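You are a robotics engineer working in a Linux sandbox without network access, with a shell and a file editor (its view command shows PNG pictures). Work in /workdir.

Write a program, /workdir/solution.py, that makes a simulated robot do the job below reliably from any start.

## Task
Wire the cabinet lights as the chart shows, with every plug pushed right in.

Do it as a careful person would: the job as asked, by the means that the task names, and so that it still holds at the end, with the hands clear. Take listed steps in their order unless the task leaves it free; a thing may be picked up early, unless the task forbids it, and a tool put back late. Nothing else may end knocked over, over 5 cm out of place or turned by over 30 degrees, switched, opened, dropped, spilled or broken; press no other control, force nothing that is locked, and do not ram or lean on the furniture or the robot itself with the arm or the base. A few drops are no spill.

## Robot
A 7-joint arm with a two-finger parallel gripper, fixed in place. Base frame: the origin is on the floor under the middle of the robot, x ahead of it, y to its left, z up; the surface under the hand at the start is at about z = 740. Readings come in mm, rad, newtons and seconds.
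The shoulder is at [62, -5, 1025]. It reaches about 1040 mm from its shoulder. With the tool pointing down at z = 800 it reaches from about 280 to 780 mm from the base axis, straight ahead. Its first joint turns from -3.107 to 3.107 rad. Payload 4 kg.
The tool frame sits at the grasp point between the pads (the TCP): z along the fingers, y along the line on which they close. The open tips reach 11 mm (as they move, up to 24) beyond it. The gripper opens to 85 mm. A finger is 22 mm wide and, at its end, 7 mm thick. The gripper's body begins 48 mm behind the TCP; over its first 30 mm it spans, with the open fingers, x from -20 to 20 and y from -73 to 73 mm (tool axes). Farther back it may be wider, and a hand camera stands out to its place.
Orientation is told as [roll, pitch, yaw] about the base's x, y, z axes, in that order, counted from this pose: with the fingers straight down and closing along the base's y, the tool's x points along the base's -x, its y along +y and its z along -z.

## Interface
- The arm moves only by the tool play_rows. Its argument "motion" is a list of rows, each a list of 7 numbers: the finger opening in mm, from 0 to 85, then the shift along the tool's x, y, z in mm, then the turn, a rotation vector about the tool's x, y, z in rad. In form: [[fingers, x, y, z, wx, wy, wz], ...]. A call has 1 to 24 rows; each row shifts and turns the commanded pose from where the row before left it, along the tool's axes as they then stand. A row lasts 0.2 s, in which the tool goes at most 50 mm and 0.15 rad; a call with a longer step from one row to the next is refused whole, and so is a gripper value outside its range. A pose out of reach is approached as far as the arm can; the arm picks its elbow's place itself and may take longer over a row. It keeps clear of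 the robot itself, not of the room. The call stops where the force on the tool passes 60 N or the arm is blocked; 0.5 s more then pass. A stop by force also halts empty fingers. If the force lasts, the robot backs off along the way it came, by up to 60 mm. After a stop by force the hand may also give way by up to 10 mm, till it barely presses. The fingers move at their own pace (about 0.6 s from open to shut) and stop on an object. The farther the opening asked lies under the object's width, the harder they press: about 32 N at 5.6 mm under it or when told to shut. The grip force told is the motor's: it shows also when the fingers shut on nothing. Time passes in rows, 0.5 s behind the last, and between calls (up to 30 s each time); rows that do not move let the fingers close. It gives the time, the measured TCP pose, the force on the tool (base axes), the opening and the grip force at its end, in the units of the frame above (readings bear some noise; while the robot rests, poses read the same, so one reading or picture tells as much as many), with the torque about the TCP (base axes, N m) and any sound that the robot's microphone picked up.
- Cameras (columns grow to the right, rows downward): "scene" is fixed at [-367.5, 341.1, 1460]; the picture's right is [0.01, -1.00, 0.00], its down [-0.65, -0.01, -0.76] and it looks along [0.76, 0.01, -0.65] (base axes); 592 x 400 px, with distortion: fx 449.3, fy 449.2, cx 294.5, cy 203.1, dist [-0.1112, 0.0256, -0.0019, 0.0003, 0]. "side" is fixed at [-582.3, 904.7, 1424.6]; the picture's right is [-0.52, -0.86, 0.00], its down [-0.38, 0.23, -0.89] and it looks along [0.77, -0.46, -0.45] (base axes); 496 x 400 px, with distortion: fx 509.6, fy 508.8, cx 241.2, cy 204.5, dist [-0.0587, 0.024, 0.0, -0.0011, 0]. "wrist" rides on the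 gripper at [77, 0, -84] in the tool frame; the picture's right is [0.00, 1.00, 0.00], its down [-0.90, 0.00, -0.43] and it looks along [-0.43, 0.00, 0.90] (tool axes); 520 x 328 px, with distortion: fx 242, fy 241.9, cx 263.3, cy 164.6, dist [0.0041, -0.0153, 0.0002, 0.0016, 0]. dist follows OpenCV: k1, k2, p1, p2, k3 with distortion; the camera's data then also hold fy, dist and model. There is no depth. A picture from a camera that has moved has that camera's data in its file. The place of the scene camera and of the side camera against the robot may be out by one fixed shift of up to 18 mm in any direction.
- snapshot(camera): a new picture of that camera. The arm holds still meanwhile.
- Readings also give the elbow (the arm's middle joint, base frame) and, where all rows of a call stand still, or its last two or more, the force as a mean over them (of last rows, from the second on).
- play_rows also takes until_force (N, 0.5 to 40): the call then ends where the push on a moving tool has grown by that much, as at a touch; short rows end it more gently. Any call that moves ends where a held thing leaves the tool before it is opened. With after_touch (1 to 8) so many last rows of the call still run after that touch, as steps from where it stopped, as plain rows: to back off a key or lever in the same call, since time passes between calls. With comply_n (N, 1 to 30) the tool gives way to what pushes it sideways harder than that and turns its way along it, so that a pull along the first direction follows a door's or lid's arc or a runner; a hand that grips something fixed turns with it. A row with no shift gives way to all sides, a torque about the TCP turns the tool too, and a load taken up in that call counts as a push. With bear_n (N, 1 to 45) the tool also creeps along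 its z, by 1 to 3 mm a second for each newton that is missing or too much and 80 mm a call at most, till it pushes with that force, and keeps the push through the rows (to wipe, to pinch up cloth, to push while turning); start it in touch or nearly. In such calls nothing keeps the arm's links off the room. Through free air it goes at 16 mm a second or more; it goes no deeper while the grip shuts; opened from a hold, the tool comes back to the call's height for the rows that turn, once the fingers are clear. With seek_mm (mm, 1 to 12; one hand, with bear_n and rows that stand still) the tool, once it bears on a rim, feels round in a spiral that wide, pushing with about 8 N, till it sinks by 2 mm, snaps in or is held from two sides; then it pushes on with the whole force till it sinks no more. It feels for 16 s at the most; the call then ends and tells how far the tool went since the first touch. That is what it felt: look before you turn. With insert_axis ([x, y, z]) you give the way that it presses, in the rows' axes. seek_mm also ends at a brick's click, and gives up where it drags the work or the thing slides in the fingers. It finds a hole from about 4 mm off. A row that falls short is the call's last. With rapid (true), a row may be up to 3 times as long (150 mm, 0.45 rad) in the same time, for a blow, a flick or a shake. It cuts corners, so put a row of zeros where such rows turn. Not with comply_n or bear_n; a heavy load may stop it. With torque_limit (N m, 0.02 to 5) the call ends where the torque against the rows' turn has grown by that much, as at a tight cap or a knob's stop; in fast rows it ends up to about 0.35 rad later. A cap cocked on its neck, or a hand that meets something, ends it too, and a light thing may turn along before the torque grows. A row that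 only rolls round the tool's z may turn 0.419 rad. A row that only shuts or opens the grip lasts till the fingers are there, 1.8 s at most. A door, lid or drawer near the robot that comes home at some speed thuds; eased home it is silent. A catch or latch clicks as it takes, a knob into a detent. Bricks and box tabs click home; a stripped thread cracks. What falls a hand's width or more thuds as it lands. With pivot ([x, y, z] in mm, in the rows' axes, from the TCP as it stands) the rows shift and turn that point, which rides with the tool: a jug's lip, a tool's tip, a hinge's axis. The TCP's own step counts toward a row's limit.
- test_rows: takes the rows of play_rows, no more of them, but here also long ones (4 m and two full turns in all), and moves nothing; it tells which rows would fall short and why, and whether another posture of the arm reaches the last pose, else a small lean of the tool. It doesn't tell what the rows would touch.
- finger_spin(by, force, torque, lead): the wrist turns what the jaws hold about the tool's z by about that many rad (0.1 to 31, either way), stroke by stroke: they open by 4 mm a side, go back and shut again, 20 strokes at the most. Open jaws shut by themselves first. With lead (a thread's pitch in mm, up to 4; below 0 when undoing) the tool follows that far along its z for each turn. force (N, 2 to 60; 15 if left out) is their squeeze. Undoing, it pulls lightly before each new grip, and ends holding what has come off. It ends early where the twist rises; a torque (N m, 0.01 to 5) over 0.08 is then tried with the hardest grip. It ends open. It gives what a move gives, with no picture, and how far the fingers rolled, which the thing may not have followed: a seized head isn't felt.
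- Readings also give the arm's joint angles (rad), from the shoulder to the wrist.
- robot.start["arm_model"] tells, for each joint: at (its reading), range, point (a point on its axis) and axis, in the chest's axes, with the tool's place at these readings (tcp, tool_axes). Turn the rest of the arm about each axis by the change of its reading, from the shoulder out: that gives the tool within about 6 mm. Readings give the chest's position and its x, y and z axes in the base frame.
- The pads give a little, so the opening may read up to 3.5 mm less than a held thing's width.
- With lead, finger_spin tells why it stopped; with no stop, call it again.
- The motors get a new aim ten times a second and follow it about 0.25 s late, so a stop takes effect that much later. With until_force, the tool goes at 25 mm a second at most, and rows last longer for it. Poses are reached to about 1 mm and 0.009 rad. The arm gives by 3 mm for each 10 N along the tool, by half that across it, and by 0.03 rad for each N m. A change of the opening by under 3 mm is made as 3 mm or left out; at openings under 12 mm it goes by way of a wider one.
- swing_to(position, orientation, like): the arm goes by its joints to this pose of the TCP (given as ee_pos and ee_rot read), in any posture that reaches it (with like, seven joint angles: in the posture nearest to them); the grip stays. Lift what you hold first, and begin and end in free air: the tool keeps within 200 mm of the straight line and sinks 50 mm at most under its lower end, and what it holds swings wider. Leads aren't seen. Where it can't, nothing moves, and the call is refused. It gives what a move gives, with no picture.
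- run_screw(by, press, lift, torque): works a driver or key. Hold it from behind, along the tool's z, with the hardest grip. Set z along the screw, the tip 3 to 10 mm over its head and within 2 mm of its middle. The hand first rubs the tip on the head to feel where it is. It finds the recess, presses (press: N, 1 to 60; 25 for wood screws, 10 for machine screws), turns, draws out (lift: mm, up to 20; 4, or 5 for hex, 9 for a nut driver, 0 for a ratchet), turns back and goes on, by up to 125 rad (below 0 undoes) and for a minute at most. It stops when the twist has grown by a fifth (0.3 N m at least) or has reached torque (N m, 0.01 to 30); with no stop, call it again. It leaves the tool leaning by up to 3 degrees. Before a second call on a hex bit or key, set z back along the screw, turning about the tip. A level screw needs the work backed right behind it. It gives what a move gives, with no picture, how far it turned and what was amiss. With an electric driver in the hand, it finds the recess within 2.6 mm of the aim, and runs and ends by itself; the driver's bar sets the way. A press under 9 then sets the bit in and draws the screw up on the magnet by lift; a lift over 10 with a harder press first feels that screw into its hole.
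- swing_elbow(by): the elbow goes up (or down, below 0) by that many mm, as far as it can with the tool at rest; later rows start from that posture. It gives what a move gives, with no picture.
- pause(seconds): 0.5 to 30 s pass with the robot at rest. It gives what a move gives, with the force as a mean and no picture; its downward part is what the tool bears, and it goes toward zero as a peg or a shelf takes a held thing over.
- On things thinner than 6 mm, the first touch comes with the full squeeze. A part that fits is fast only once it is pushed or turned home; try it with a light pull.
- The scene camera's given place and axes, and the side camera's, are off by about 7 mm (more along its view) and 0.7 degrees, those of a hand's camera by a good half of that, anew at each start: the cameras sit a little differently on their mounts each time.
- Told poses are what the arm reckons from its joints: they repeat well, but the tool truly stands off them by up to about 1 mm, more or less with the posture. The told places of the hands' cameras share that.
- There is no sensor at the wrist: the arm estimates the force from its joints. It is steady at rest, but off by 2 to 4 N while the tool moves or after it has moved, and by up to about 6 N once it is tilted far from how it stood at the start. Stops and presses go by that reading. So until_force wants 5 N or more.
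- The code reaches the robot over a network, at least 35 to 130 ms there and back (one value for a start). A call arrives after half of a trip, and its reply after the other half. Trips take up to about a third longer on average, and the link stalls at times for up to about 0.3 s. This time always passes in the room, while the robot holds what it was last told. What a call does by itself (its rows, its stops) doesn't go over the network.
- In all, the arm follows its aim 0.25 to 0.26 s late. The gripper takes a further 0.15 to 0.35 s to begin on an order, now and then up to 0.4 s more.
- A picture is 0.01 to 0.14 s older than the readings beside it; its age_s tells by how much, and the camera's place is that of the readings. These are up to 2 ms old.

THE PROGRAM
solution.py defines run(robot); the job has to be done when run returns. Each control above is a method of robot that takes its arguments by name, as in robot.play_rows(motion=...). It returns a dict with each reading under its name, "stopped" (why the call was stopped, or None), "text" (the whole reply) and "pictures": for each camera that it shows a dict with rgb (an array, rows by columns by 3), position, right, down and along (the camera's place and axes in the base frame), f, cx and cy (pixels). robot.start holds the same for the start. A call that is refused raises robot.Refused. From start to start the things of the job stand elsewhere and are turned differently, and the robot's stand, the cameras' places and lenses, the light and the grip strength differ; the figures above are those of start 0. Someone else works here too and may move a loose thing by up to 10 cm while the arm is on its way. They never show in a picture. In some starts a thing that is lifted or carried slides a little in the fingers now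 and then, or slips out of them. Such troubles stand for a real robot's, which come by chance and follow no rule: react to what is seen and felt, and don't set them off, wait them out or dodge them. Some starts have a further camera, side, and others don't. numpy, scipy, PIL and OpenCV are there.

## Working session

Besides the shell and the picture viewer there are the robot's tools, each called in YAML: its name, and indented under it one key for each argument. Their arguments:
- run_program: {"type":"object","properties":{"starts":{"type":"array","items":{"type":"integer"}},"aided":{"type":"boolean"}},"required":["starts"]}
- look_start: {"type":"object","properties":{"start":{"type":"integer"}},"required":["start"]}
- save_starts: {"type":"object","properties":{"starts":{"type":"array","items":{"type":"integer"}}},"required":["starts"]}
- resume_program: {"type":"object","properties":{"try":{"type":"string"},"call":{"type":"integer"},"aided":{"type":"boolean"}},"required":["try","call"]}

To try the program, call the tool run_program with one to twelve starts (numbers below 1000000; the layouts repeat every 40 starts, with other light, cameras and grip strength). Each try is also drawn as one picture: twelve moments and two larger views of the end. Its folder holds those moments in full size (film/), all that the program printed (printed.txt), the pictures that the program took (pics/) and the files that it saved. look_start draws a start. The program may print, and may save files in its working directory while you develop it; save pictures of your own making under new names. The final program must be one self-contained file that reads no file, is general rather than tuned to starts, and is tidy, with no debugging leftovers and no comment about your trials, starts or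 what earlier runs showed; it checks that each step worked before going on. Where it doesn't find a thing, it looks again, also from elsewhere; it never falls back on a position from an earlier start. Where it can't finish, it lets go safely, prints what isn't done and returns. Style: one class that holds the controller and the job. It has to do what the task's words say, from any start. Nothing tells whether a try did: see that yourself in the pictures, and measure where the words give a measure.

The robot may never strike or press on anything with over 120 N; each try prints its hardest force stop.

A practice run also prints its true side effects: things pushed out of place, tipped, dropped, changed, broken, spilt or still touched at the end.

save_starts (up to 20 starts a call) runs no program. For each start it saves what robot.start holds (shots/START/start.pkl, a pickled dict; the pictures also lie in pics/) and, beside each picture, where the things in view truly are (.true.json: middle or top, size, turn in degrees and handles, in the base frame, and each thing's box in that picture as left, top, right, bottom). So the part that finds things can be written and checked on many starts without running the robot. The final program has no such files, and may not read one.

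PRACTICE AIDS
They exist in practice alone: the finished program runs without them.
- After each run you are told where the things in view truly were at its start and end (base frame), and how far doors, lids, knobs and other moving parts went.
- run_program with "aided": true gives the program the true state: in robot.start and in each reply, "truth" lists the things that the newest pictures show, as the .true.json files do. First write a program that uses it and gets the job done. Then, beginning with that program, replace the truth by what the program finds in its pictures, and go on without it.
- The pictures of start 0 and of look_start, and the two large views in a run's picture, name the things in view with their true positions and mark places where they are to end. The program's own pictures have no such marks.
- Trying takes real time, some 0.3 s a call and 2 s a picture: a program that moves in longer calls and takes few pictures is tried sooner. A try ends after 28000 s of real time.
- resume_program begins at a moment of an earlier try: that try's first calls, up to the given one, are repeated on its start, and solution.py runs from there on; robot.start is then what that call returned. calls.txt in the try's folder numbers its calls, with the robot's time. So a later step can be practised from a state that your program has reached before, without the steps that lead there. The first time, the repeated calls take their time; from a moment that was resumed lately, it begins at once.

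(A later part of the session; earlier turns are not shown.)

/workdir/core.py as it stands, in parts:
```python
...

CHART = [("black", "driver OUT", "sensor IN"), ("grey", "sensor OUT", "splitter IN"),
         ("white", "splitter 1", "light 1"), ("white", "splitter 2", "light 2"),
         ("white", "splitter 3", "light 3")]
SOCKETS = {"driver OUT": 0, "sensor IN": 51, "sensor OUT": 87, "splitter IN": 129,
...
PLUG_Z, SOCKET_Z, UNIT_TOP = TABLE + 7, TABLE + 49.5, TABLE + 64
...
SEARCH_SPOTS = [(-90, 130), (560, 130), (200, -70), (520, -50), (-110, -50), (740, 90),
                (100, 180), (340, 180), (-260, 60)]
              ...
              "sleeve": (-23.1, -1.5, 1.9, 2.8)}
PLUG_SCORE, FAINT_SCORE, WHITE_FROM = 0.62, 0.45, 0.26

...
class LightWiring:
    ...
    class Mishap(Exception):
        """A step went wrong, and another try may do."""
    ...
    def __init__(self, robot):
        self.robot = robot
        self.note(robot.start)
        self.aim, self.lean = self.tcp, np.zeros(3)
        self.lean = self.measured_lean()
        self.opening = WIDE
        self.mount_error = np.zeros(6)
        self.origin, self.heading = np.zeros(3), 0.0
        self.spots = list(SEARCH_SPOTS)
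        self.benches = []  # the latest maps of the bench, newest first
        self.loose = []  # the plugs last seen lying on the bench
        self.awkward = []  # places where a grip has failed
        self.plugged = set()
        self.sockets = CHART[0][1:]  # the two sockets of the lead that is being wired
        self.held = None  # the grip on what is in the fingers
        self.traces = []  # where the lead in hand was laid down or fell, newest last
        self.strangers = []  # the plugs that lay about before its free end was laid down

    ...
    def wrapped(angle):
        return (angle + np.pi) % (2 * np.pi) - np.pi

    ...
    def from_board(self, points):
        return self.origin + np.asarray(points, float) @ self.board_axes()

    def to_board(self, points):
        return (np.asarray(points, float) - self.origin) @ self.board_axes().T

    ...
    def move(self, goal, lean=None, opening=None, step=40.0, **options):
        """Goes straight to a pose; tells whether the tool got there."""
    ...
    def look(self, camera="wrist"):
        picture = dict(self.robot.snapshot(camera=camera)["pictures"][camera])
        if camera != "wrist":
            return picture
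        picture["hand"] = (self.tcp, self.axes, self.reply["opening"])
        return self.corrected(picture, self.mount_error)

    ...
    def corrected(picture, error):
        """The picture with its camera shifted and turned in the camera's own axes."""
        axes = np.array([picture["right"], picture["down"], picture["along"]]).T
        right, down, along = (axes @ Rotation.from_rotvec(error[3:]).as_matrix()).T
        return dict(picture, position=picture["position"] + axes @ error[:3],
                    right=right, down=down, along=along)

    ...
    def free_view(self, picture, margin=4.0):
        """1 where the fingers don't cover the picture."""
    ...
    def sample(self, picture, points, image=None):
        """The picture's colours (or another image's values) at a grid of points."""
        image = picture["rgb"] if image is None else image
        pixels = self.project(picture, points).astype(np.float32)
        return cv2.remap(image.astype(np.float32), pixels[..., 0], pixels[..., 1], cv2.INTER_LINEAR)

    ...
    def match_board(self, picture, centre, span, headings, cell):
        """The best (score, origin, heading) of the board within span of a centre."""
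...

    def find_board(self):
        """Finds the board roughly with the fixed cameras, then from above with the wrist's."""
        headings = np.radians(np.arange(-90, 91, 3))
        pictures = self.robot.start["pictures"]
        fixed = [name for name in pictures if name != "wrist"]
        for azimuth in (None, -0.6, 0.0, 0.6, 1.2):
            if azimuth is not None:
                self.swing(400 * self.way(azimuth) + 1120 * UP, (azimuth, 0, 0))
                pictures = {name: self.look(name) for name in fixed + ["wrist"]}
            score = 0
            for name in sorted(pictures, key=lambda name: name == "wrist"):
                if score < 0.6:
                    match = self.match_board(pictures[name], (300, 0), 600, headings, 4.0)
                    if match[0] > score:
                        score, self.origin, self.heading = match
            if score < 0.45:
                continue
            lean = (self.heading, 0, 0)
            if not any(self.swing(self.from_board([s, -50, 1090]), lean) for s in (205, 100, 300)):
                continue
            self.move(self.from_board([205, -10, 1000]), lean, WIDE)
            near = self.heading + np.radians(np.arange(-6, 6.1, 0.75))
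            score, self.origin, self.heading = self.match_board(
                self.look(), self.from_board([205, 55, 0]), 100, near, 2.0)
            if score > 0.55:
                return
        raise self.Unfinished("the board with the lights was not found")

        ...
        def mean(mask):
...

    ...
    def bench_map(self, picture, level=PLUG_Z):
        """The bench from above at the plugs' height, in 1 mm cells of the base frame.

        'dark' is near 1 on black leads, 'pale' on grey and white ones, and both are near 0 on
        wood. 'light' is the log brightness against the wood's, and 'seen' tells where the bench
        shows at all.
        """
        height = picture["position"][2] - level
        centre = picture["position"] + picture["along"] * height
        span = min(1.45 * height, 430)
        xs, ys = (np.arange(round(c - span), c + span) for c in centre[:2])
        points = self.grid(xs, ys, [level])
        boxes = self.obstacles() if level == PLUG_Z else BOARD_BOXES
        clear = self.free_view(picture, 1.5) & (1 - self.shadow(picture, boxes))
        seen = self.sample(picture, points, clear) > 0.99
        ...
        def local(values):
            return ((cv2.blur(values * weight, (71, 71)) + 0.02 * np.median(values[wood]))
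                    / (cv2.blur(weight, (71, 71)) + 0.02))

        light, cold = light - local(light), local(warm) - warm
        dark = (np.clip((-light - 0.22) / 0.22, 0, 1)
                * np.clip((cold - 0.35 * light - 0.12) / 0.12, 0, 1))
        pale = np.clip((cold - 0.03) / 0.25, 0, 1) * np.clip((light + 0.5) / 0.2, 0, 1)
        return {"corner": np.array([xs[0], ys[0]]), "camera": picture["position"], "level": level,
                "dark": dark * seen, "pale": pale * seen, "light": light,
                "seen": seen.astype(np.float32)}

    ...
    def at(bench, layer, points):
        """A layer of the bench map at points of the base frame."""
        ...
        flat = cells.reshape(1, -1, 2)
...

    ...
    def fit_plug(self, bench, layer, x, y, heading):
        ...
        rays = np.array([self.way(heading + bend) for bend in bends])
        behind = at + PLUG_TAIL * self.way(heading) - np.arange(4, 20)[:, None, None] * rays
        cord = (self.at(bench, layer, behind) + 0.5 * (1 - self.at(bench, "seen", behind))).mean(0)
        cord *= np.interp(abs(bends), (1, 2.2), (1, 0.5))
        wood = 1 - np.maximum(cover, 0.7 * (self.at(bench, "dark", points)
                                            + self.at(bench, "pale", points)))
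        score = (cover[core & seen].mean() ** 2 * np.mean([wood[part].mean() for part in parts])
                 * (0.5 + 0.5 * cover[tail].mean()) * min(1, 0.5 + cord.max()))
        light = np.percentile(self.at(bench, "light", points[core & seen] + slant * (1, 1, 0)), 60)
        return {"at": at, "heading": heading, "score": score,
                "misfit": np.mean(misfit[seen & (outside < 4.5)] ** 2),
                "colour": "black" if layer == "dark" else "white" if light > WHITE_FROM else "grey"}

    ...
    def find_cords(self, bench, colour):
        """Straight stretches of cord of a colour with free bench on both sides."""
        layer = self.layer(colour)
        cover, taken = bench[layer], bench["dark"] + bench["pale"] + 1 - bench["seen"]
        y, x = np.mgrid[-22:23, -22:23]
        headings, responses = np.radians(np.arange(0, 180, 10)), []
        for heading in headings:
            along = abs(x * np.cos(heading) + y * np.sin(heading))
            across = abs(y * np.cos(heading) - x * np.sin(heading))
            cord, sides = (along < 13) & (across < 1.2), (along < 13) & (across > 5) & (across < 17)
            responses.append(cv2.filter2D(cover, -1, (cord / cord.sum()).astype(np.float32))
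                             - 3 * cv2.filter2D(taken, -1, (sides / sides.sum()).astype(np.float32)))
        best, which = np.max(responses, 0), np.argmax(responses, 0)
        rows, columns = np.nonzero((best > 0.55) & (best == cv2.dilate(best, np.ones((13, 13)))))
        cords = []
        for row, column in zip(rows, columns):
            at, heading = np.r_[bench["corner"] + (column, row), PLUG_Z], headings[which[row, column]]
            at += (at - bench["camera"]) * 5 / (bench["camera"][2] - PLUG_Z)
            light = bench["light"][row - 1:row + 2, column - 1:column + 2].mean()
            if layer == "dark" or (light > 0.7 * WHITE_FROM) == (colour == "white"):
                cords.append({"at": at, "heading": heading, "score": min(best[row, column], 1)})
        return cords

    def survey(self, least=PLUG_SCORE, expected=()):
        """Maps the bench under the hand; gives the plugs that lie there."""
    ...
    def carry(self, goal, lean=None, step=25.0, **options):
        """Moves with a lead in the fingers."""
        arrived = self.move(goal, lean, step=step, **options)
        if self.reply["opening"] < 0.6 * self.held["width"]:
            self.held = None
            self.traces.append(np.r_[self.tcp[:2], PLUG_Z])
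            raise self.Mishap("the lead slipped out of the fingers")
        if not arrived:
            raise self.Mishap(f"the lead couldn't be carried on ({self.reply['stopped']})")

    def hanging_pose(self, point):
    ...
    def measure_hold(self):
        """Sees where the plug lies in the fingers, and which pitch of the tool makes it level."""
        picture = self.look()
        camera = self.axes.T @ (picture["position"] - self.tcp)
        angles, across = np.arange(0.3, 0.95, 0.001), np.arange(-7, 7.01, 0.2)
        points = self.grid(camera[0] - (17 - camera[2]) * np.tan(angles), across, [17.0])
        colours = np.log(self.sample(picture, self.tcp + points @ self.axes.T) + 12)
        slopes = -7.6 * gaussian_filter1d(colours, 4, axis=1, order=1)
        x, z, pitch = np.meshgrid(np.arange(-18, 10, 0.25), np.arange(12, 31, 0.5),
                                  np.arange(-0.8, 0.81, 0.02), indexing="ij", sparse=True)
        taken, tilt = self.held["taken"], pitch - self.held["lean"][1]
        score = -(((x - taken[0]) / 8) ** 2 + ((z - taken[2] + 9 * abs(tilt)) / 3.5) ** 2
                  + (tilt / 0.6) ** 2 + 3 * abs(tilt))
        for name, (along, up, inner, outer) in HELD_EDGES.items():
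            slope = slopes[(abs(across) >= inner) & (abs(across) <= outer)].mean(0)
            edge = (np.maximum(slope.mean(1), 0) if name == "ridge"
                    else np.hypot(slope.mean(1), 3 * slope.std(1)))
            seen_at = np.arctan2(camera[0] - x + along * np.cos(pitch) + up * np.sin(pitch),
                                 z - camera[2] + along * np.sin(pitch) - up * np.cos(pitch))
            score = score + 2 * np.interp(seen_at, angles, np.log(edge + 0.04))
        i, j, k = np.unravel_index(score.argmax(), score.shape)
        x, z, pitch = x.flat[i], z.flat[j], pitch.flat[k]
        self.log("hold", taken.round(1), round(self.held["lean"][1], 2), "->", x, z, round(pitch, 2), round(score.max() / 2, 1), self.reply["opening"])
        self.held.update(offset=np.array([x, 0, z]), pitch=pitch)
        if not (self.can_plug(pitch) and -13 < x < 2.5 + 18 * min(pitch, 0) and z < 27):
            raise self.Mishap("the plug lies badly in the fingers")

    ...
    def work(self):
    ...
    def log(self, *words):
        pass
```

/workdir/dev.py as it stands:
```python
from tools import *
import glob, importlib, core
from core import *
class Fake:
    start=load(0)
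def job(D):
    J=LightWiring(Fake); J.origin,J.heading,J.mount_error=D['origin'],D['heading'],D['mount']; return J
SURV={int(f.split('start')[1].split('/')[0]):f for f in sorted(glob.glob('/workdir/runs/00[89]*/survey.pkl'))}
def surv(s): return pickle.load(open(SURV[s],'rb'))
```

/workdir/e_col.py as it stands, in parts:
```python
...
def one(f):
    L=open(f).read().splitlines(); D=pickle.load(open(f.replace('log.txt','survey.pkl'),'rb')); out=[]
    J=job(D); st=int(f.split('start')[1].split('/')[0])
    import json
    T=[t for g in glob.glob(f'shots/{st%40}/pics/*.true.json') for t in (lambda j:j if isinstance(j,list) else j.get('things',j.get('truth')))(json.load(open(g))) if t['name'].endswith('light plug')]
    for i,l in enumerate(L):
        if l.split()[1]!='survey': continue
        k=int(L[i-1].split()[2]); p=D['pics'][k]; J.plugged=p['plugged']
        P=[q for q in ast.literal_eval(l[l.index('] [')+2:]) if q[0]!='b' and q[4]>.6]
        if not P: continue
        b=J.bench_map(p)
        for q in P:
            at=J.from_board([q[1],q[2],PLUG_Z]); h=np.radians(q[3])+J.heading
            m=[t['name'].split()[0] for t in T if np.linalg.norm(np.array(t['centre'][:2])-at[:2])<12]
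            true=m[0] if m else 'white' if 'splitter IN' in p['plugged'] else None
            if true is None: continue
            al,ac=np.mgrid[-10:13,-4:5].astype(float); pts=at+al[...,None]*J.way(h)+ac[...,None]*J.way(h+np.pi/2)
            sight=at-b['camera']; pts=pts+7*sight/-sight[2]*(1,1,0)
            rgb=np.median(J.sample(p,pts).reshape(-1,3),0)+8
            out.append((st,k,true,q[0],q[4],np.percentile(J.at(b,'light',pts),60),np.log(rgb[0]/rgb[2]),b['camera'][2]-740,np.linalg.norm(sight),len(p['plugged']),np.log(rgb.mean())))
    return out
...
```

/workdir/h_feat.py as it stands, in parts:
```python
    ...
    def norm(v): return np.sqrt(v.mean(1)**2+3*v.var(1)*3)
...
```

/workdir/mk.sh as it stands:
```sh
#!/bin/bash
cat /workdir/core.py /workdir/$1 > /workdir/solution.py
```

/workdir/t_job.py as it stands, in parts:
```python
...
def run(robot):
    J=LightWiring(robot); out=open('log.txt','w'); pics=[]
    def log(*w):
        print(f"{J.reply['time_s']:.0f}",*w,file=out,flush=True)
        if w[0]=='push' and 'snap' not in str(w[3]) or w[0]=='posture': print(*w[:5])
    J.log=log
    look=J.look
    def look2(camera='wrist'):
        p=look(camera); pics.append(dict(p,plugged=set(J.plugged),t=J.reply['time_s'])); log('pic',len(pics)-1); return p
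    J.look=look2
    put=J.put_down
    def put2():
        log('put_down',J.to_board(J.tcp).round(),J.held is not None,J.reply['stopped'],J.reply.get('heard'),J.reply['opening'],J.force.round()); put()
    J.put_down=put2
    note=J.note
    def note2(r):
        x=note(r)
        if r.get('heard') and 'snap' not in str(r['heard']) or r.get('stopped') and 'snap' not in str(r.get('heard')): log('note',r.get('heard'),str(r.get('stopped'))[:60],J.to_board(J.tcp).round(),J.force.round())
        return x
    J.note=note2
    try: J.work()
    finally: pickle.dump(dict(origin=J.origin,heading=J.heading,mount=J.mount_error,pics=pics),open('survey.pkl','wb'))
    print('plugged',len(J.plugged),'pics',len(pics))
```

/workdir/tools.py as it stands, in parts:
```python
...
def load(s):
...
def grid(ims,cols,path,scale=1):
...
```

```bash
cd /workdir && cat > e_col2.py <<'E'
from dev import *
np.set_printoptions(suppress=True,linewidth=200,legacy='1.25')
C=pickle.load(open('tmp/col.pkl','rb')); X=[]
F={}
for f in sorted(glob.glob('runs/019_start*/survey.pkl')+glob.glob('runs/02[034]_start*/survey.pkl')): F[int(f.split('start')[1].split('/')[0])]=f
for st,f in F.items():
    if st in (0,14,7): continue
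    D=pickle.load(open(f,'rb')); J=job(D); P=[p for p in D['pics'] if 'hand' in p]; p=J.corrected(P[0],D['mount'])
    pts=J.from_board(J.grid(np.arange(122,245),np.arange(5,40),[UNIT_TOP])); ok=J.sample(p,pts,J.free_view(p))>.99
    rgb=np.median(J.sample(p,pts)[ok],0)+8; w=np.log(rgb[0]/rgb[2])
    X+=[(o[2]=='white',o[5],o[6]-w,o[10]-np.log(rgb.mean()),st,o[1]) for o in C if o[0]==st and (o[5]>0 or o[2]=='grey')]
X=np.array(X,float); W,G=X[X[:,0]==1],X[X[:,0]==0]
for k,n in ((1,'light'),(2,'warm'),(3,'abs')): print(n,np.percentile(G[:,k],[0,5,50,95,100]).round(3),np.percentile(W[:,k],[0,5,50,95,100]).round(3))
S=np.cov(W[:,1:4].T)+np.cov(G[:,1:4].T); v=np.linalg.solve(S,W[:,1:4].mean(0)-G[:,1:4].mean(0)); print(v/v[0])
for v in (v/v[0],(1,2,0),(1,4,0),(1,0,1),(1,0,.5)):
    print(np.round(v,2),np.percentile(G[:,1:4]@v,[50,95,100]).round(2),np.percentile(W[:,1:4]@v,[0,5,50]).round(2))
E
python3 e_col2.py
```

```text
light [-0.118 -0.05   0.028  0.136  0.254] [0.233 0.33  0.433 0.536 0.723]
warm [-0.107 -0.097 -0.082 -0.047 -0.019] [-0.156 -0.019 -0.002  0.017  0.099]
abs [-0.766 -0.689 -0.54  -0.404 -0.355] [-0.425 -0.144 -0.002  0.11   0.198]
[1.         5.80722633 1.34717468]
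[1.   5.81 1.35] [-1.15 -0.94 -0.82] [-0.29  0.23  0.41]
[1 2 0] [-0.13 -0.01  0.08] [0.05 0.32 0.43]
[1 4 0] [-0.29 -0.1  -0.04] [-0.26  0.3   0.42]
[1 0 1] [-0.5  -0.36 -0.21] [-0.03  0.26  0.43]
[1.  0.  0.5] [-0.23 -0.12  0.02] [0.11 0.31 0.43]
```

```bash
cd /workdir && python3 - <<'E'
s=open('core.py').read()
def rep(a,b):
    global s
    assert s.count(a)==1,(s.count(a),a)
    s=s.replace(a,b)
rep("""        self.spots = list(SEARCH_SPOTS)
""","""        self.white = np.ones(3)  # the colour of the splitter's top in the wrist camera
        self.spots = list(SEARCH_SPOTS)
""")
rep("""            score, self.origin, self.heading = self.match_board(
                self.look(), self.from_board([205, 55, 0]), 100, near, 2.0)
            if score > 0.55:
                return
""","""            picture = self.look()
            score, self.origin, self.heading = self.match_board(
                picture, self.from_board([205, 55, 0]), 100, near, 2.0)
            if score > 0.55:
                self.white = self.splitter_colour(picture)
                return
""")
rep('''    def find_board(self):
''','''    def splitter_colour(self, picture):
        top = self.from_board(self.grid(range(122, 245), range(5, 40), [UNIT_TOP]))
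        seen = self.sample(picture, top, self.free_view(picture)) > 0.99
        return np.median(self.sample(picture, top)[seen], 0) + 8

    def find_board(self):
''')
rep("""        wood. 'light' is the log brightness against the wood's, and 'seen' tells where the bench
        shows at all.
""","""        wood. 'light' is the log brightness against the wood's, 'white' tells white plugs from
        grey ones, and 'seen' tells where the bench shows at all.
""")
rep("""        return {"corner": np.array([xs[0], ys[0]]), "camera": picture["position"], "level": level,
                "dark": dark * seen, "pale": pale * seen, "light": light,
""","""        white = light + (np.log(rgb / self.white) @ (4.4, 0.3, -3.7)).astype(np.float32)
        return {"corner": np.array([xs[0], ys[0]]), "camera": picture["position"], "level": level,
                "dark": dark * seen, "pale": pale * seen, "light": light, "white": white,
""")
rep("""        light = np.percentile(self.at(bench, "light", points[core & seen] + slant * (1, 1, 0)), 60)
""","""        white = np.median(self.at(bench, "white", points[core & seen] + slant * (1, 1, 0)))
""")
rep(""""white" if light > WHITE_FROM else "grey"}""",""""white" if white > WHITE_PLUG else "grey"}""")
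rep("(light > 0.7 * WHITE_FROM) ==","(light > WHITE_CORD) ==")
rep("PLUG_SCORE, FAINT_SCORE, WHITE_FROM = 0.62, 0.45, 0.26","PLUG_SCORE, FAINT_SCORE = 0.62, 0.45\nWHITE_PLUG, WHITE_CORD = -0.25, 0.18")
rep("""        arrived = self.move(goal, lean, step=step, **options)
        if self.reply["opening"] < 0.6 * self.held["width"]:
            self.held = None
            self.traces.append(np.r_[self.tcp[:2], PLUG_Z])
            raise self.Mishap("the lead slipped out of the fingers")
        if not arrived:
            raise self.Mishap(f"the lead couldn't be carried on ({self.reply['stopped']})")
""","""        lean = self.lean if lean is None else lean
        for _ in range(3):
            arrived = self.move(goal, lean, step=step, **options)
            stopped = str(self.reply["stopped"])
            if "left the tool" in stopped:
                self.move(self.aim)
            if self.reply["opening"] < 0.6 * self.held["width"]:
                self.held = None
                self.traces.append(np.r_[self.tcp[:2], PLUG_Z])
                raise self.Mishap("the lead slipped out of the fingers")
            if arrived:
                return
            if "left the tool" not in stopped:
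                break
        raise self.Mishap("the lead couldn't be carried on")
""")
open('core.py','w').write(s)
d=open('dev.py').read()
d=d.replace("D['mount']; return J","D['mount']; J.white=J.splitter_colour([p for p in D['pics'] if 'hand' in p][0]); return J")
open('dev.py','w').write(d)
e=open('e_col.py').read()
e=e.replace("np.percentile(J.at(b,'light',pts),60)","np.median(J.at(b,'white',pts))").replace("tmp/col.pkl","tmp/col2.pkl")
open('e_col3.py','w').write(e)
E
python3 e_col3.py; python3 - <<'E'
import pickle,numpy as np
np.set_printoptions(suppress=True,linewidth=200,legacy='1.25')
C=pickle.load(open('/workdir/tmp/col2.pkl','rb'))
for c in ('grey','white'): print(c,np.percentile([o[5] for o in C if o[2]==c],[0,.5,1,5,50,95,99,100]).round(2))
print([(o[0],o[1],o[2],o[4],round(float(o[5]),2),round(o[7]),round(o[8]),o[9]) for o in C if (o[2]=='grey' and o[5]>-.5) or (o[2]=='white' and o[5]<0)])
E
```

```text
grey [-1.09 -1.07 -1.06 -0.99 -0.84 -0.69 -0.62 -0.55]
white [-0.41  0.13  0.18  0.26  0.42  0.57  0.63  0.77]
[(35, 38, 'white', 0.64, -0.41, 265, 419, 8), (35, 44, 'white', 0.63, -0.38, 265, 419, 8), (7, 19, 'white', 0.62, -0.21, 276, 433, 4), (33, 20, 'white', 0.97, -0.09, 287, 286, 4)]
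```

```bash
cd /workdir && sed -i 's/^WHITE_PLUG, WHITE_CORD = -0.25/WHITE_PLUG, WHITE_CORD = -0.3/' core.py && python3 - <<'E'
import pickle
from tools import load
t=open('t_job.py').read()
plans={ # layout: {(first socket, n-th carry of that lead): fraction of the way}
 2:{('driver OUT',1):.5,('splitter 2',3):1,'weak':'sensor OUT'},
 3:{('sensor OUT',2):.5,('splitter 3',4):.6,'weak':'light 1'},
 4:{('splitter 1',2):.6,('splitter 3',9):.7},
 5:{('sensor OUT',9):.7,('splitter 2',6):1,'weak':'light 3'},
 7:{('driver OUT',9):.5,('splitter 1',1):.8,('splitter 3',1):.7},
 9:{('splitter 2',9):.8,('splitter 3',2):.6},
 11:{('driver OUT',2):.6,('splitter 2',2):.7},
 16:{('sensor OUT',1):.4,('splitter 3',6):1}}
K={tuple(round(float(x)) for x in load(s)['ee_pos']):p for s,p in plans.items()}
print(len(K),list(K))
extra='''    plan=dict(PLANS[min(PLANS,key=lambda k:np.linalg.norm(np.array(k)-robot.start['ee_pos']))]); count={}
    carry=J.carry
    def carry2(goal,lean=None,step=25.,**o):
        k=J.sockets[0]; n=count.get(k,0); count[k]=n+1
        if (k,n) in plan:
            t=plan.pop((k,n)); lean=J.lean if lean is None else np.array(lean,float); turn=lean-J.lean; turn[0]=J.wrapped(turn[0])
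            carry(J.aim+t*(goal-J.aim),J.lean+t*turn,step,**o); log('DROP',k,n,J.to_board(J.tcp).round())
            J.move(J.aim,opening=30); J.move(J.aim,opening=0); return carry(J.aim)
        return carry(goal,lean,step,**o)
    J.carry=carry2
    push=J.push; weak=[2]
    def push2(socket,lift=0.):
        global PUSHES
        PUSHES=(28.,40.)
        if plan.get('weak')==socket and weak[0]: weak[0]-=1; PUSHES=(9.,)
        return push(socket,lift)
    J.push=push2
'''
t=t.replace("    try: J.work()",extra+"    try: J.work()")+"PLANS="+repr(K)+"\n"
open('t_slip.py','w').write(t)
E
./mk.sh t_slip.py && python3 -c "import solution"
```

```text
8 [(117, 358, 1086), (440, -37, 1084), (398, 263, 1097), (183, 422, 1019), (527, 130, 1006), (460, -8, 1066), (455, 67, 1062), (457, 50, 1080)]
```

run_program:
  starts: [2,3,4,5,7,9,11,16]

```text
start 2: the program ran to its end; ended at 2218 s after 1062 calls; force stops 0; side effects: none; picture: runs/025_start2/film.png
truly, at the start (base frame, mm): black light lead middle [226.0, 607.0, 743.0]; black light plug middle [325.0, 672.0, 747.0], turned -75.0 degrees; black light plug middle [336.0, 629.0, 747.0], turned -75.0 degrees; grey light lead middle [573.0, 11.0, 744.0]; grey light plug middle [564.0, 129.0, 747.0], turned -6.0 degrees; grey light plug middle [608.0, 120.0, 747.0], turned -7.0 degrees; white light lead middle [106.0, 508.0, 743.0]; white light plug middle [111.0, 624.0, 747.0], turned -14.0 degrees; white light plug middle [154.0, 614.0, 747.0], turned -14.0 degrees; white light lead middle [632.0, -31.0, 744.0]; white light plug middle [680.0, 73.0, 747.0], turned -32.0 degrees; white light plug middle [716.0, 51.0, 747.0], turned -35.0 degrees; white light lead middle [731.0,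 145.0, 743.0]; white light plug middle [815.0, 224.0, 747.0], turned -58.0 degrees; white light plug middle [839.0, 187.0, 747.0], turned -58.0 degrees
truly, at the end (base frame, mm): black light lead middle [195.0, 399.0, 770.0]; black light plug middle [302.0, 420.0, 789.0], turned 135.0 degrees; black light plug middle [266.0, 456.0, 789.0], turned -45.0 degrees; grey light lead middle [260.0, 308.0, 762.0]; grey light plug middle [327.0, 395.0, 789.0], turned -45.0 degrees; grey light plug middle [357.0, 365.0, 789.0], turned -45.0 degrees; white light lead middle [441.0, 166.0, 764.0]; white light plug middle [532.0, 94.0, 747.0], turned -157.0 degrees; white light plug middle [510.0, 90.0, 747.0], turned -114.0 degrees; white light lead middle [389.0, 193.0, 773.0]; white light plug middle [408.0, 314.0, 789.0], turned 135.0 degrees; white light plug middle [511.0, 211.0, 789.0], turned 37.0 degrees; white light lead middle [347.0, 224.0, 760.0]; white light plug middle [382.0, 340.0, 789.0], turned -45.0 degrees; white light plug middle [468.0, 254.0, 789.0], turned -46.0 degrees; wiring chart middle [650.0, 497.0, 873.0], turned -39.0 degrees
0.799, 2.323, -2.447, 0.072, -1.817] None [0. 1. 1.]
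white lead: the lead is out of reach
posture [1.033, 0.513, 0.78, 2.321, -2.615, 0.059, -1.653] None [-0.  0.  0.]
posture [1.045, 0.522, 0.803, 2.327, -2.464, 0.073, -1.801] None [-0. -1. -0.]
white lead: the lead is out of reach
posture [1.014, 0.508, 0.764, 2.321, -2.63, 0.063, -1.62] None [1. 0. 0.]
posture [1.021, 0.513, 0.773, 2.321, -2.576, 0.066, -1.674] None [1. 1. 0.]
white lead: the lead is out of reach
posture [1.026, 0.515, 0.771, 2.323, -2.707, 0.068, -1.553] None [1. 1. 0.]
posture [1.025, 0.506, 0.777, 2.32, -2.45, 0.051, -1.801] None [-1. -2.  1.]
white lead: the lead is out of reach
posture [1.018, 0.508, 0.761, 2.318, -2.663, 0.049, -1.597] None [-0.  0.  0.]
posture [1.054, 0.522, 0.81, 2.328, -2.456, 0.079, -1.812] None [-1.  1.  0.]
white lead: the lead is out of reach
posture [1.014, 0.508, 0.764, 2.323, -2.688, 0.065, -1.566] None [ 1. -0.  1.]
posture [1.051, 0.522, 0.81, 2.328, -2.464, 0.082, -1.801] None [-0.  0.  0.]
white lead: the lead is out of reach
posture [1.011, 0.506, 0.759, 2.323, -2.697, 0.066, -1.55] None [1. 0. 1.]
posture [1.031, 0.511, 0.787, 2.328, -2.56, 0.077, -1.695] None [-0.  0.  1.]
white lead: the lead is out of reach
posture [1.025, 0.508, 0.768, 2.32, -2.665, 0.051, -1.593] None [0. 0. 1.]
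posture [1.045, 0.515, 0.801, 2.325, -2.412, 0.065, -1.847] None [-1. -0.  1.]
white lead: the lead is out of reach
posture [1.023, 0.511, 0.768, 2.323, -2.691, 0.063, -1.573] None [-0.  0. -0.]
posture [1.025, 0.513, 0.78, 2.32, -2.475, 0.063, -1.775] None [0. 0. 0.]
white lead: the lead is out of reach
posture [1.025, 0.515, 0.778, 2.33, -2.621, 0.077, -1.628] None [-1. -0. -1.]
posture [1.023, 0.511, 0.775, 2.323, -2.536, 0.065, -1.717] None [-0. -0.  0.]
white lead: the lead is out of reach
posture [1.014, 0.508, 0.763, 2.321, -2.662, 0.061, -1.593] None [-0.  0.  0.]
posture [1.051, 0.522, 0.808, 2.32, -2.363, 0.068, -1.899] None [0. 0. 1.]
white lead: the lead is out of reach
posture [1.018, 0.51, 0.763, 2.318, -2.655, 0.054, -1.595] None [0. 0. 0.]
posture [1.018, 0.51, 0.771, 2.323, -2.585, 0.073, -1.667] None [2. 1. 0.]
white lead: the lead is out of reach
posture [1.023, 0.515, 0.773, 2.328, -2.674, 0.077, -1.585] None [ 1.  0. -0.]
posture [1.028, 0.51, 0.777, 2.32, -2.546, 0.051, -1.709] None [-1. -1.  1.]
white lead: the lead is out of reach
white lead: the lead doesn't lie as it was seen
Not done: white lead from splitter 3 to light 3
plugged 8 pics 300

start 3: the program ran to its end; ended at 566 s after 268 calls; force stops 0; side effects: none; picture: runs/025_start3/film.png
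truly, at the start (base frame, mm): black light lead middle [190.0, 349.0, 742.0]; black light plug middle [256.0, 446.0, 747.0], turned -45.0 degrees; black light plug middle [287.0, 414.0, 747.0], turned -45.0 degrees; grey light lead middle [608.0, 115.0, 743.0]; grey light plug middle [688.0, 200.0, 747.0], turned -54.0 degrees; grey light plug middle [714.0, 164.0, 747.0], turned -54.0 degrees; white light lead middle [218.0, 601.0, 743.0]; white light plug middle [243.0, 715.0, 747.0], turned -23.0 degrees; white light plug middle [283.0, 697.0, 747.0], turned -23.0 degrees; white light lead middle [740.0, 130.0, 743.0]; white light plug middle [846.0, 182.0, 747.0], turned -82.0 degrees; white light plug middle [852.0, 139.0, 747.0], turned -82.0 degrees; white light lead middle [694.0, -149.0, 743.0]; white light plug middle [700.0, -33.0, 747.0], turned -14.0 degrees; white light plug middle [743.0, -43.0, 747.0], turned -14.0 degrees
truly, at the end (base frame, mm): black light lead middle [203.0, 362.0, 774.0]; black light plug middle [302.0, 420.0, 789.0], turned 135.0 degrees; black light plug middle [266.0, 456.0, 789.0], turned -45.0 degrees; grey light lead middle [279.0, 316.0, 770.0]; grey light plug middle [357.0, 365.0, 789.0], turned -28.0 degrees; grey light plug middle [327.0, 395.0, 789.0], turned 135.0 degrees; white light lead middle [388.0, 185.0, 768.0]; white light plug middle [511.0, 211.0, 789.0], turned 135.0 degrees; white light plug middle [408.0, 314.0, 789.0], turned -45.0 degrees; white light lead middle [422.0, 159.0, 772.0]; white light plug middle [433.0, 289.0, 789.0], turned 135.0 degrees; white light plug middle [554.0, 168.0, 789.0], turned 37.0 degrees; white light lead middle [348.0, 222.0, 763.0]; white light plug middle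 [382.0, 340.0, 789.0], turned -45.0 degrees; white light plug middle [468.0, 254.0, 789.0], turned -45.0 degrees; wiring chart middle [655.0, 564.0, 873.0], turned -37.0 degrees
grey lead: the lead slipped out of the fingers
push light 1 0 None [ 0.8 -4.3 -0. ]
push light 1 0 None [ 0.7 -3.4 -1. ]
white lead: the lead slipped out of the fingers
plugged 10 pics 52

start 4: the program ran to its end; ended at 720 s after 344 calls; force stops 0; side effects: none; picture: runs/025_start4/film.png
truly, at the start (base frame, mm): black light lead middle [194.0, 641.0, 743.0]; black light plug middle [299.0, 691.0, 747.0], turned -76.0 degrees; black light plug middle [310.0, 649.0, 747.0], turned -76.0 degrees; grey light lead middle [502.0, 117.0, 743.0]; grey light plug middle [596.0, 186.0, 747.0], turned -64.0 degrees; grey light plug middle [615.0, 146.0, 747.0], turned -64.0 degrees; white light lead middle [39.0, 558.0, 743.0]; white light plug middle [101.0, 657.0, 747.0], turned -43.0 degrees; white light plug middle [133.0, 627.0, 747.0], turned -43.0 degrees; white light lead middle [666.0, 116.0, 743.0]; white light plug middle [662.0, 233.0, 747.0], turned -9.0 degrees; white light plug middle [705.0, 226.0, 747.0], turned -9.0 degrees; white light lead middle [593.0, -47.0, 743.0]; white light plug middle [696.0, 7.0, 747.0], turned -73.0 degrees; white light plug middle [709.0, -35.0, 747.0], turned -73.0 degrees; wiring chart middle [639.0, 507.0, 873.0], turned -46.0 degrees
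truly, at the end (base frame, mm): black light lead middle [165.0, 404.0, 762.0]; black light plug middle [230.0, 492.0, 789.0], turned -45.0 degrees; black light plug middle [266.0, 456.0, 789.0], turned -45.0 degrees; grey light lead middle [227.0, 338.0, 776.0]; grey light plug middle [321.0, 401.0, 789.0], turned 135.0 degrees; grey light plug middle [292.0, 430.0, 789.0], turned -45.0 degrees; white light lead middle [363.0, 215.0, 778.0]; white light plug middle [476.0, 246.0, 789.0], turned 135.0 degrees; white light plug middle [372.0, 349.0, 789.0], turned -45.0 degrees; white light lead middle [468.0, 215.0, 783.0]; white light plug middle [517.0, 202.0, 788.0], turned -46.0 degrees; white light plug middle [398.0, 324.0, 789.0], turned -44.0 degrees; white light lead middle [317.0, 253.0, 760.0]; white light plug middle [347.0, 375.0, 788.0], turned -44.0 degrees; white light plug middle [433.0, 290.0, 789.0], turned -45.0 degrees; wiring chart middle [639.0, 507.0, 873.0], turned -46.0 degrees
white lead: the lead slipped out of the fingers
white lead: the lead slipped out of the fingers
white lead: the plug lies badly in the fingers
push light 2 0.0 None [-0.1  0.2 -0.5]
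push light 2 0.0 None [-0.2  0.7 -0.8]
plugged 10 pics 65

start 5: the program ran to its end; ended at 566 s after 276 calls; force stops 0; side effects: none; picture: runs/025_start5/film.png
truly, at the start (base frame, mm): black light lead middle [258.0, 700.0, 743.0]; black light plug middle [344.0, 756.0, 747.0], turned -47.0 degrees; black light plug middle [374.0, 724.0, 747.0], turned -47.0 degrees; grey light lead middle [428.0, 201.0, 743.0]; grey light plug middle [539.0, 238.0, 747.0], turned -82.0 degrees; grey light plug middle [544.0, 194.0, 747.0], turned -82.0 degrees; white light lead middle [17.0, 689.0, 743.0]; white light plug middle [50.0, 801.0, 747.0], turned -27.0 degrees; white light plug middle [89.0, 780.0, 747.0], turned -27.0 degrees; white light lead middle [728.0, 176.0, 743.0]; white light plug middle [727.0, 292.0, 747.0], turned -10.0 degrees; white light plug middle [770.0, 284.0, 747.0], turned -10.0 degrees; white light lead middle [698.0, 19.0, 743.0]; white light plug middle [715.0, 134.0, 747.0], turned -20.0 degrees; white light plug middle [757.0, 119.0, 747.0], turned -20.0 degrees
truly, at the end (base frame, mm): black light lead middle [143.0, 504.0, 762.0]; black light plug middle [231.0, 562.0, 789.0], turned 135.0 degrees; black light plug middle [195.0, 598.0, 789.0], turned -45.0 degrees; grey light lead middle [192.0, 449.0, 768.0]; grey light plug middle [286.0, 507.0, 789.0], turned 176.0 degrees; grey light plug middle [257.0, 536.0, 789.0], turned -45.0 degrees; white light lead middle [353.0, 295.0, 766.0]; white light plug middle [483.0, 309.0, 789.0], turned 135.0 degrees; white light plug middle [363.0, 430.0, 789.0], turned -45.0 degrees; white light lead middle [287.0, 355.0, 766.0]; white light plug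 middle [312.0, 481.0, 789.0], turned -45.0 degrees; white light plug middle [397.0, 395.0, 789.0], turned -45.0 degrees; white light lead middle [322.0, 325.0, 762.0]; white light plug middle [337.0, 456.0, 789.0], turned 135.0 degrees; white light plug middle [440.0, 353.0, 789.0], turned -153.0 degrees; wiring chart middle [659.0, 609.0, 873.0], turned -62.0 degrees
grey lead: the lead slipped out of the fingers
white lead: the lead slipped out of the fingers
push light 3 0 None [ 0.5 -5.4  0.2]
push light 3 0 None [ 0.3 -5.3 -0.2]
push light 3 -2.5 None [-0.4 -8.4 -1.9]
plugged 10 pics 53

start 7: the program ran to its end; ended at 1261 s after 789 calls; force stops 0; side effects: none; picture: runs/025_start7/film.png
truly, at the start (base frame, mm): black light lead middle [390.0, 280.0, 743.0]; black light plug middle [506.0, 283.0, 747.0], turned -99.0 degrees; black light plug middle [499.0, 239.0, 747.0], turned -99.0 degrees; grey light lead middle [417.0, -284.0, 743.0]; grey light plug middle [533.0, -298.0, 747.0], turned -108.0 degrees; grey light plug middle [519.0, -340.0, 747.0], turned -108.0 degrees; white light lead middle [463.0, 300.0, 743.0]; white light plug middle [580.0, 304.0, 747.0], turned -98.0 degrees; white light plug middle [571.0, 261.0, 747.0], turned -98.0 degrees; white light lead middle [510.0, -361.0, 743.0]; white light plug middle [629.0, -368.0, 747.0], turned -123.0 degrees; white light plug middle [606.0, -405.0, 747.0], turned -123.0 degrees; white light lead middle [371.0, -564.0, 743.0]; white light plug middle [477.0, -517.0, 747.0], turned -77.0 degrees; white light plug middle [487.0, -560.0, 747.0], turned -77.0 degrees; wiring chart middle [776.0, 49.0, 873.0], turned -86.0 degrees
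truly, at the end (base frame, mm): black light lead middle [301.0, 167.0, 765.0]; black light plug middle [410.0, 185.0, 789.0], turned -90.0 degrees; black light plug middle [410.0, 134.0, 790.0], turned -90.0 degrees; grey light lead middle [302.0, 89.0, 765.0]; grey light plug middle [411.0, 98.0, 789.0], turned -90.0 degrees; grey light plug middle [411.0, 56.0, 789.0], turned -90.0 degrees; white light lead middle [304.0, -88.0, 764.0]; white light plug middle [411.0, -16.0, 789.0], turned -90.0 degrees; white light plug middle [411.0, -162.0, 789.0], turned -90.0 degrees; white light lead middle [309.0, -66.0, 763.0]; white light plug middle [411.0, 20.0, 789.0], turned -90.0 degrees; white light plug middle [411.0, -101.0, 789.0], turned -90.0 degrees; white light lead middle [432.0, -459.0, 755.0]; white light plug middle [498.0, -543.0, 747.0], turned 123.0 degrees; white light plug middle [493.0, -561.0, 747.0], turned 142.0 degrees; wiring chart middle [776.0, 49.0, 873.0], turned -86.0 degrees
black lead: the lead slipped out of the fingers
white lead: the lead slipped out of the fingers
white lead: the lead slipped out of the fingers
white lead: the lead doesn't lie as it was seen
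white lead: the lead doesn't lie as it was seen
white lead: the lead doesn't lie as it was seen
white lead: the lead doesn't lie as it was seen
white lead: the lead doesn't lie as it was seen
white lead: the lead doesn't lie as it was seen
white lead: the lead doesn't lie as it was seen
white lead: the lead doesn't lie as it was seen
white lead: the lead doesn't lie as it was seen
white lead: the fingers didn't shut on the lead as expected
white lead: the lead doesn't lie as it was seen
white lead: the lead doesn't lie as it was seen
white lead: the lead doesn't lie as it was seen
white lead: the lead doesn't lie as it was seen
white lead: the lead doesn't lie as it was seen
white lead: the lead doesn't lie as it was seen
white lead: the lead doesn't lie as it was seen
white lead: the lead doesn't lie as it was seen
white lead: the lead doesn't lie as it was seen
white lead: the fingers didn't shut on the lead as expected
white lead: the fingers didn't shut on the lead as expected
white lead: the lead doesn't lie as it was seen
white lead: the lead doesn't lie as it was seen
white lead: the lead doesn't lie as it was seen
white lead: the lead doesn't lie as it was seen
white lead: the lead doesn't lie as it was seen
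white lead: the lead doesn't lie as it was seen
white lead: the lead doesn't lie as it was seen
white lead: the lead doesn't lie as it was seen
white lead: the lead doesn't lie as it was seen
white lead: the lead doesn't lie as it was seen
white lead: the lead doesn't lie as it was seen
white lead: the lead doesn't lie as it was seen
white lead: the lead doesn't lie as it was seen
white lead: the lead doesn't lie as it was seen
Not done: white lead from splitter 3 to light 3
plugged 8 pics 268

start 9: the program ran to its end; ended at 525 s after 251 calls; force stops 0; side effects: none; picture: runs/025_start9/film.png
truly, at the start (base frame, mm): black light lead middle [149.0, 571.0, 743.0]; black light plug middle [230.0, 657.0, 747.0], turned -58.0 degrees; black light plug middle [253.0, 620.0, 747.0], turned -58.0 degrees; grey light lead middle [622.0, 223.0, 744.0]; grey light plug middle [708.0, 304.0, 747.0], turned -63.0 degrees; grey light plug middle [728.0, 265.0, 747.0], turned -63.0 degrees; white light lead middle [-8.0, 584.0, 743.0]; white light plug middle [99.0, 630.0, 747.0], turned -78.0 degrees; white light plug middle [108.0, 587.0, 747.0], turned -78.0 degrees; white light lead middle [679.0, 201.0, 743.0]; white light plug middle [789.0, 237.0, 747.0], turned -83.0 degrees; white light plug middle [795.0, 193.0, 747.0], turned -83.0 degrees; white light lead middle [659.0, 29.0, 743.0]; white light plug middle [715.0, 131.0, 747.0], turned -39.0 degrees; white light plug middle [749.0, 103.0, 747.0], turned -39.0 degrees
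truly, at the end (base frame, mm): black light lead middle [172.0, 395.0, 763.0]; black light plug middle [230.0, 492.0, 789.0], turned -45.0 degrees; black light plug middle [266.0, 456.0, 789.0], turned -45.0 degrees; grey light lead middle [224.0, 343.0, 775.0]; grey light plug middle [322.0, 401.0, 789.0], turned 135.0 degrees; grey light plug middle [292.0, 430.0, 789.0], turned -45.0 degrees; white light lead middle [391.0, 203.0, 776.0]; white light plug middle [398.0, 324.0, 789.0], turned 135.0 degrees; white light plug middle [519.0, 203.0, 789.0], turned -45.0 degrees; white light lead middle [329.0, 245.0, 762.0]; white light plug middle [347.0, 375.0, 789.0], turned -45.0 degrees; white light plug middle [432.0, 289.0, 789.0], turned -45.0 degrees; white light lead middle [350.0, 221.0, 764.0]; white light plug middle [372.0, 350.0, 788.0], turned -45.0 degrees; white light plug middle [476.0, 246.0, 789.0], turned -45.0 degrees; wiring chart middle [677.0, 593.0, 873.0], turned -58.0 degrees
white lead: the lead slipped out of the fingers
white lead: the lead slipped out of the fingers
plugged 10 pics 48

start 11: the program ran to its end; ended at 2412 s after 1090 calls; force stops 0; side effects: none; picture: runs/025_start11/film.png
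truly, at the start (base frame, mm): black light lead middle [438.0, 199.0, 743.0]; black light plug middle [554.0, 192.0, 747.0], turned -104.0 degrees; black light plug middle [543.0, 149.0, 747.0], turned -104.0 degrees; grey light lead middle [391.0, -420.0, 743.0]; grey light plug middle [491.0, -381.0, 747.0], turned -64.0 degrees; grey light plug middle [510.0, -421.0, 747.0], turned -64.0 degrees; white light lead middle [467.0, 306.0, 743.0]; white light plug middle [583.0, 296.0, 747.0], turned -106.0 degrees; white light plug middle [571.0, 254.0, 747.0], turned -106.0 degrees; white light lead middle [319.0, -468.0, 743.0]; white light plug middle [435.0, -469.0, 747.0], turned -101.0 degrees; white light plug middle [427.0, -512.0, 747.0], turned -101.0 degrees; white light lead middle [291.0, -657.0, 743.0]; white light plug middle [390.0, -597.0, 747.0], turned -69.0 degrees; white light plug middle [406.0, -638.0, 747.0], turned -69.0 degrees
truly, at the end (base frame, mm): black light lead middle [375.0, -46.0, 781.0]; black light plug middle [411.0, 85.0, 789.0], turned -12.0 degrees; black light plug middle [357.0, -114.0, 750.0], turned 46.0 degrees; grey light lead middle [302.0, -24.0, 765.0]; grey light plug middle [410.0, -44.0, 788.0], turned 90.0 degrees; grey light plug middle [411.0, -2.0, 789.0], turned -90.0 degrees; white light lead middle [311.0, -135.0, 763.0]; white light plug middle [411.0, -80.0, 789.0], turned -90.0 degrees; white light plug middle [411.0, -201.0, 789.0], turned -90.0 degrees; white light lead middle [327.0, -147.0, 772.0]; white light plug middle [411.0, -116.0, 789.0], turned 90.0 degrees; white light plug middle [411.0, -262.0, 789.0], turned -91.0 degrees; white light lead middle [327.0, -198.0, 798.0]; white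 light plug middle [410.0, -152.0, 789.0], turned -91.0 degrees; white light plug middle [410.0, -323.0, 789.0], turned -91.0 degrees; wiring chart middle [718.0, -230.0, 873.0], turned -98.0 degrees
black lead: the lead slipped out of the fingers
black lead: the lead doesn't lie as it was seen
black lead: the fingers didn't shut on the lead as expected
black lead: the lead doesn't lie as it was seen
black lead: the lead doesn't lie as it was seen
black lead: the lead doesn't lie as it was seen
black lead: the lead doesn't lie as it was seen
black lead: the lead doesn't lie as it was seen
black lead: the lead doesn't lie as it was seen
black lead: the lead doesn't lie as it was seen
black lead: the lead doesn't lie as it was seen
black lead: the lead doesn't lie as it was seen
white lead: the lead slipped out of the fingers
black lead: the lead doesn't lie as it was seen
black lead: the plug lies badly in the fingers
black lead: the fingers didn't shut on the lead as expected
push sensor IN 0 None [ 0.4 -9.6  0.2]
push sensor IN 0 None [  0.6 -10.6  -0.4]
push sensor IN -2.5 None [  0.7 -11.3  -0.5]
black lead: the plug lies badly in the fingers
black lead: the fingers didn't shut on the lead as expected
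black lead: the lead doesn't lie as it was seen
black lead: the lead doesn't lie as it was seen
black lead: the plug lies badly in the fingers
black lead: the lead couldn't be carried on
Not done: black lead from driver OUT to sensor IN
plugged 9 pics 295

start 16: the program ran to its end; ended at 1326 s after 658 calls; force stops 0; side effects: none; picture: runs/025_start16/film.png
truly, at the start (base frame, mm): black light lead middle [196.0, 489.0, 743.0]; black light plug middle [256.0, 589.0, 747.0], turned -42.0 degrees; black light plug middle [289.0, 559.0, 747.0], turned -42.0 degrees; grey light lead middle [598.0, 86.0, 743.0]; grey light plug middle [675.0, 173.0, 747.0], turned -52.0 degrees; grey light plug middle [702.0, 138.0, 747.0], turned -52.0 degrees; white light lead middle [162.0, 675.0, 743.0]; white light plug middle [264.0, 731.0, 747.0], turned -72.0 degrees; white light plug middle [277.0, 689.0, 747.0], turned -72.0 degrees; white light lead middle [668.0, 43.0, 743.0]; white light plug middle [749.0, 127.0, 747.0], turned -55.0 degrees; white light plug middle [775.0, 90.0, 747.0], turned -55.0 degrees; white light lead middle [824.0, 22.0, 743.0]; white light plug middle [872.0, 128.0, 747.0], turned -35.0 degrees; white light plug middle [908.0, 103.0, 747.0], turned -35.0 degrees
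truly, at the end (base frame, mm): black light lead middle [237.0, 401.0, 764.0]; black light plug middle [301.0, 492.0, 789.0], turned -45.0 degrees; black light plug middle [337.0, 456.0, 789.0], turned -45.0 degrees; grey light lead middle [362.0, 333.0, 776.0]; grey light plug middle [363.0, 430.0, 789.0], turned 135.0 degrees; grey light plug middle [392.0, 400.0, 790.0], turned -45.0 degrees; white light lead middle [425.0, 271.0, 783.0]; white light plug middle [545.0, 246.0, 788.0], turned 133.0 degrees; white light plug middle [443.0, 349.0, 789.0], turned -45.0 degrees; white light lead middle [398.0, 273.0, 766.0]; white light plug middle [418.0, 375.0, 789.0], turned -45.0 degrees; white light plug middle [503.0, 289.0, 789.0], turned 15.0 degrees; white light lead middle [444.0, 213.0, 768.0]; white light plug middle [589.0, 203.0, 789.0], turned 149.0 degrees; white light plug middle [468.0, 324.0, 789.0], turned 135.0 degrees; wiring chart middle [607.0, 649.0, 873.0], turned -65.0 degrees
grey lead: the lead slipped out of the fingers
grey lead: the lead doesn't lie as it was seen
grey lead: the lead doesn't lie as it was seen
grey lead: the lead doesn't lie as it was seen
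grey lead: the lead doesn't lie as it was seen
grey lead: the lead doesn't lie as it was seen
grey lead: the lead doesn't lie as it was seen
grey lead: the lead doesn't lie as it was seen
grey lead: the lead doesn't lie as it was seen
grey lead: the lead doesn't lie as it was seen
grey lead: the lead doesn't lie as it was seen
white lead: the fingers didn't shut on the lead as expected
white lead: the fingers didn't shut on the lead as expected
white lead: the lead slipped out of the fingers
push light 3 0 None [-0.1 -0.5 -2.2]
push light 3 0 None [ 0.2 -0.4 -1.1]
grey lead: the fingers didn't shut on the lead as expected
grey lead: the plug lies badly in the fingers
plugged 10 pics 176
```

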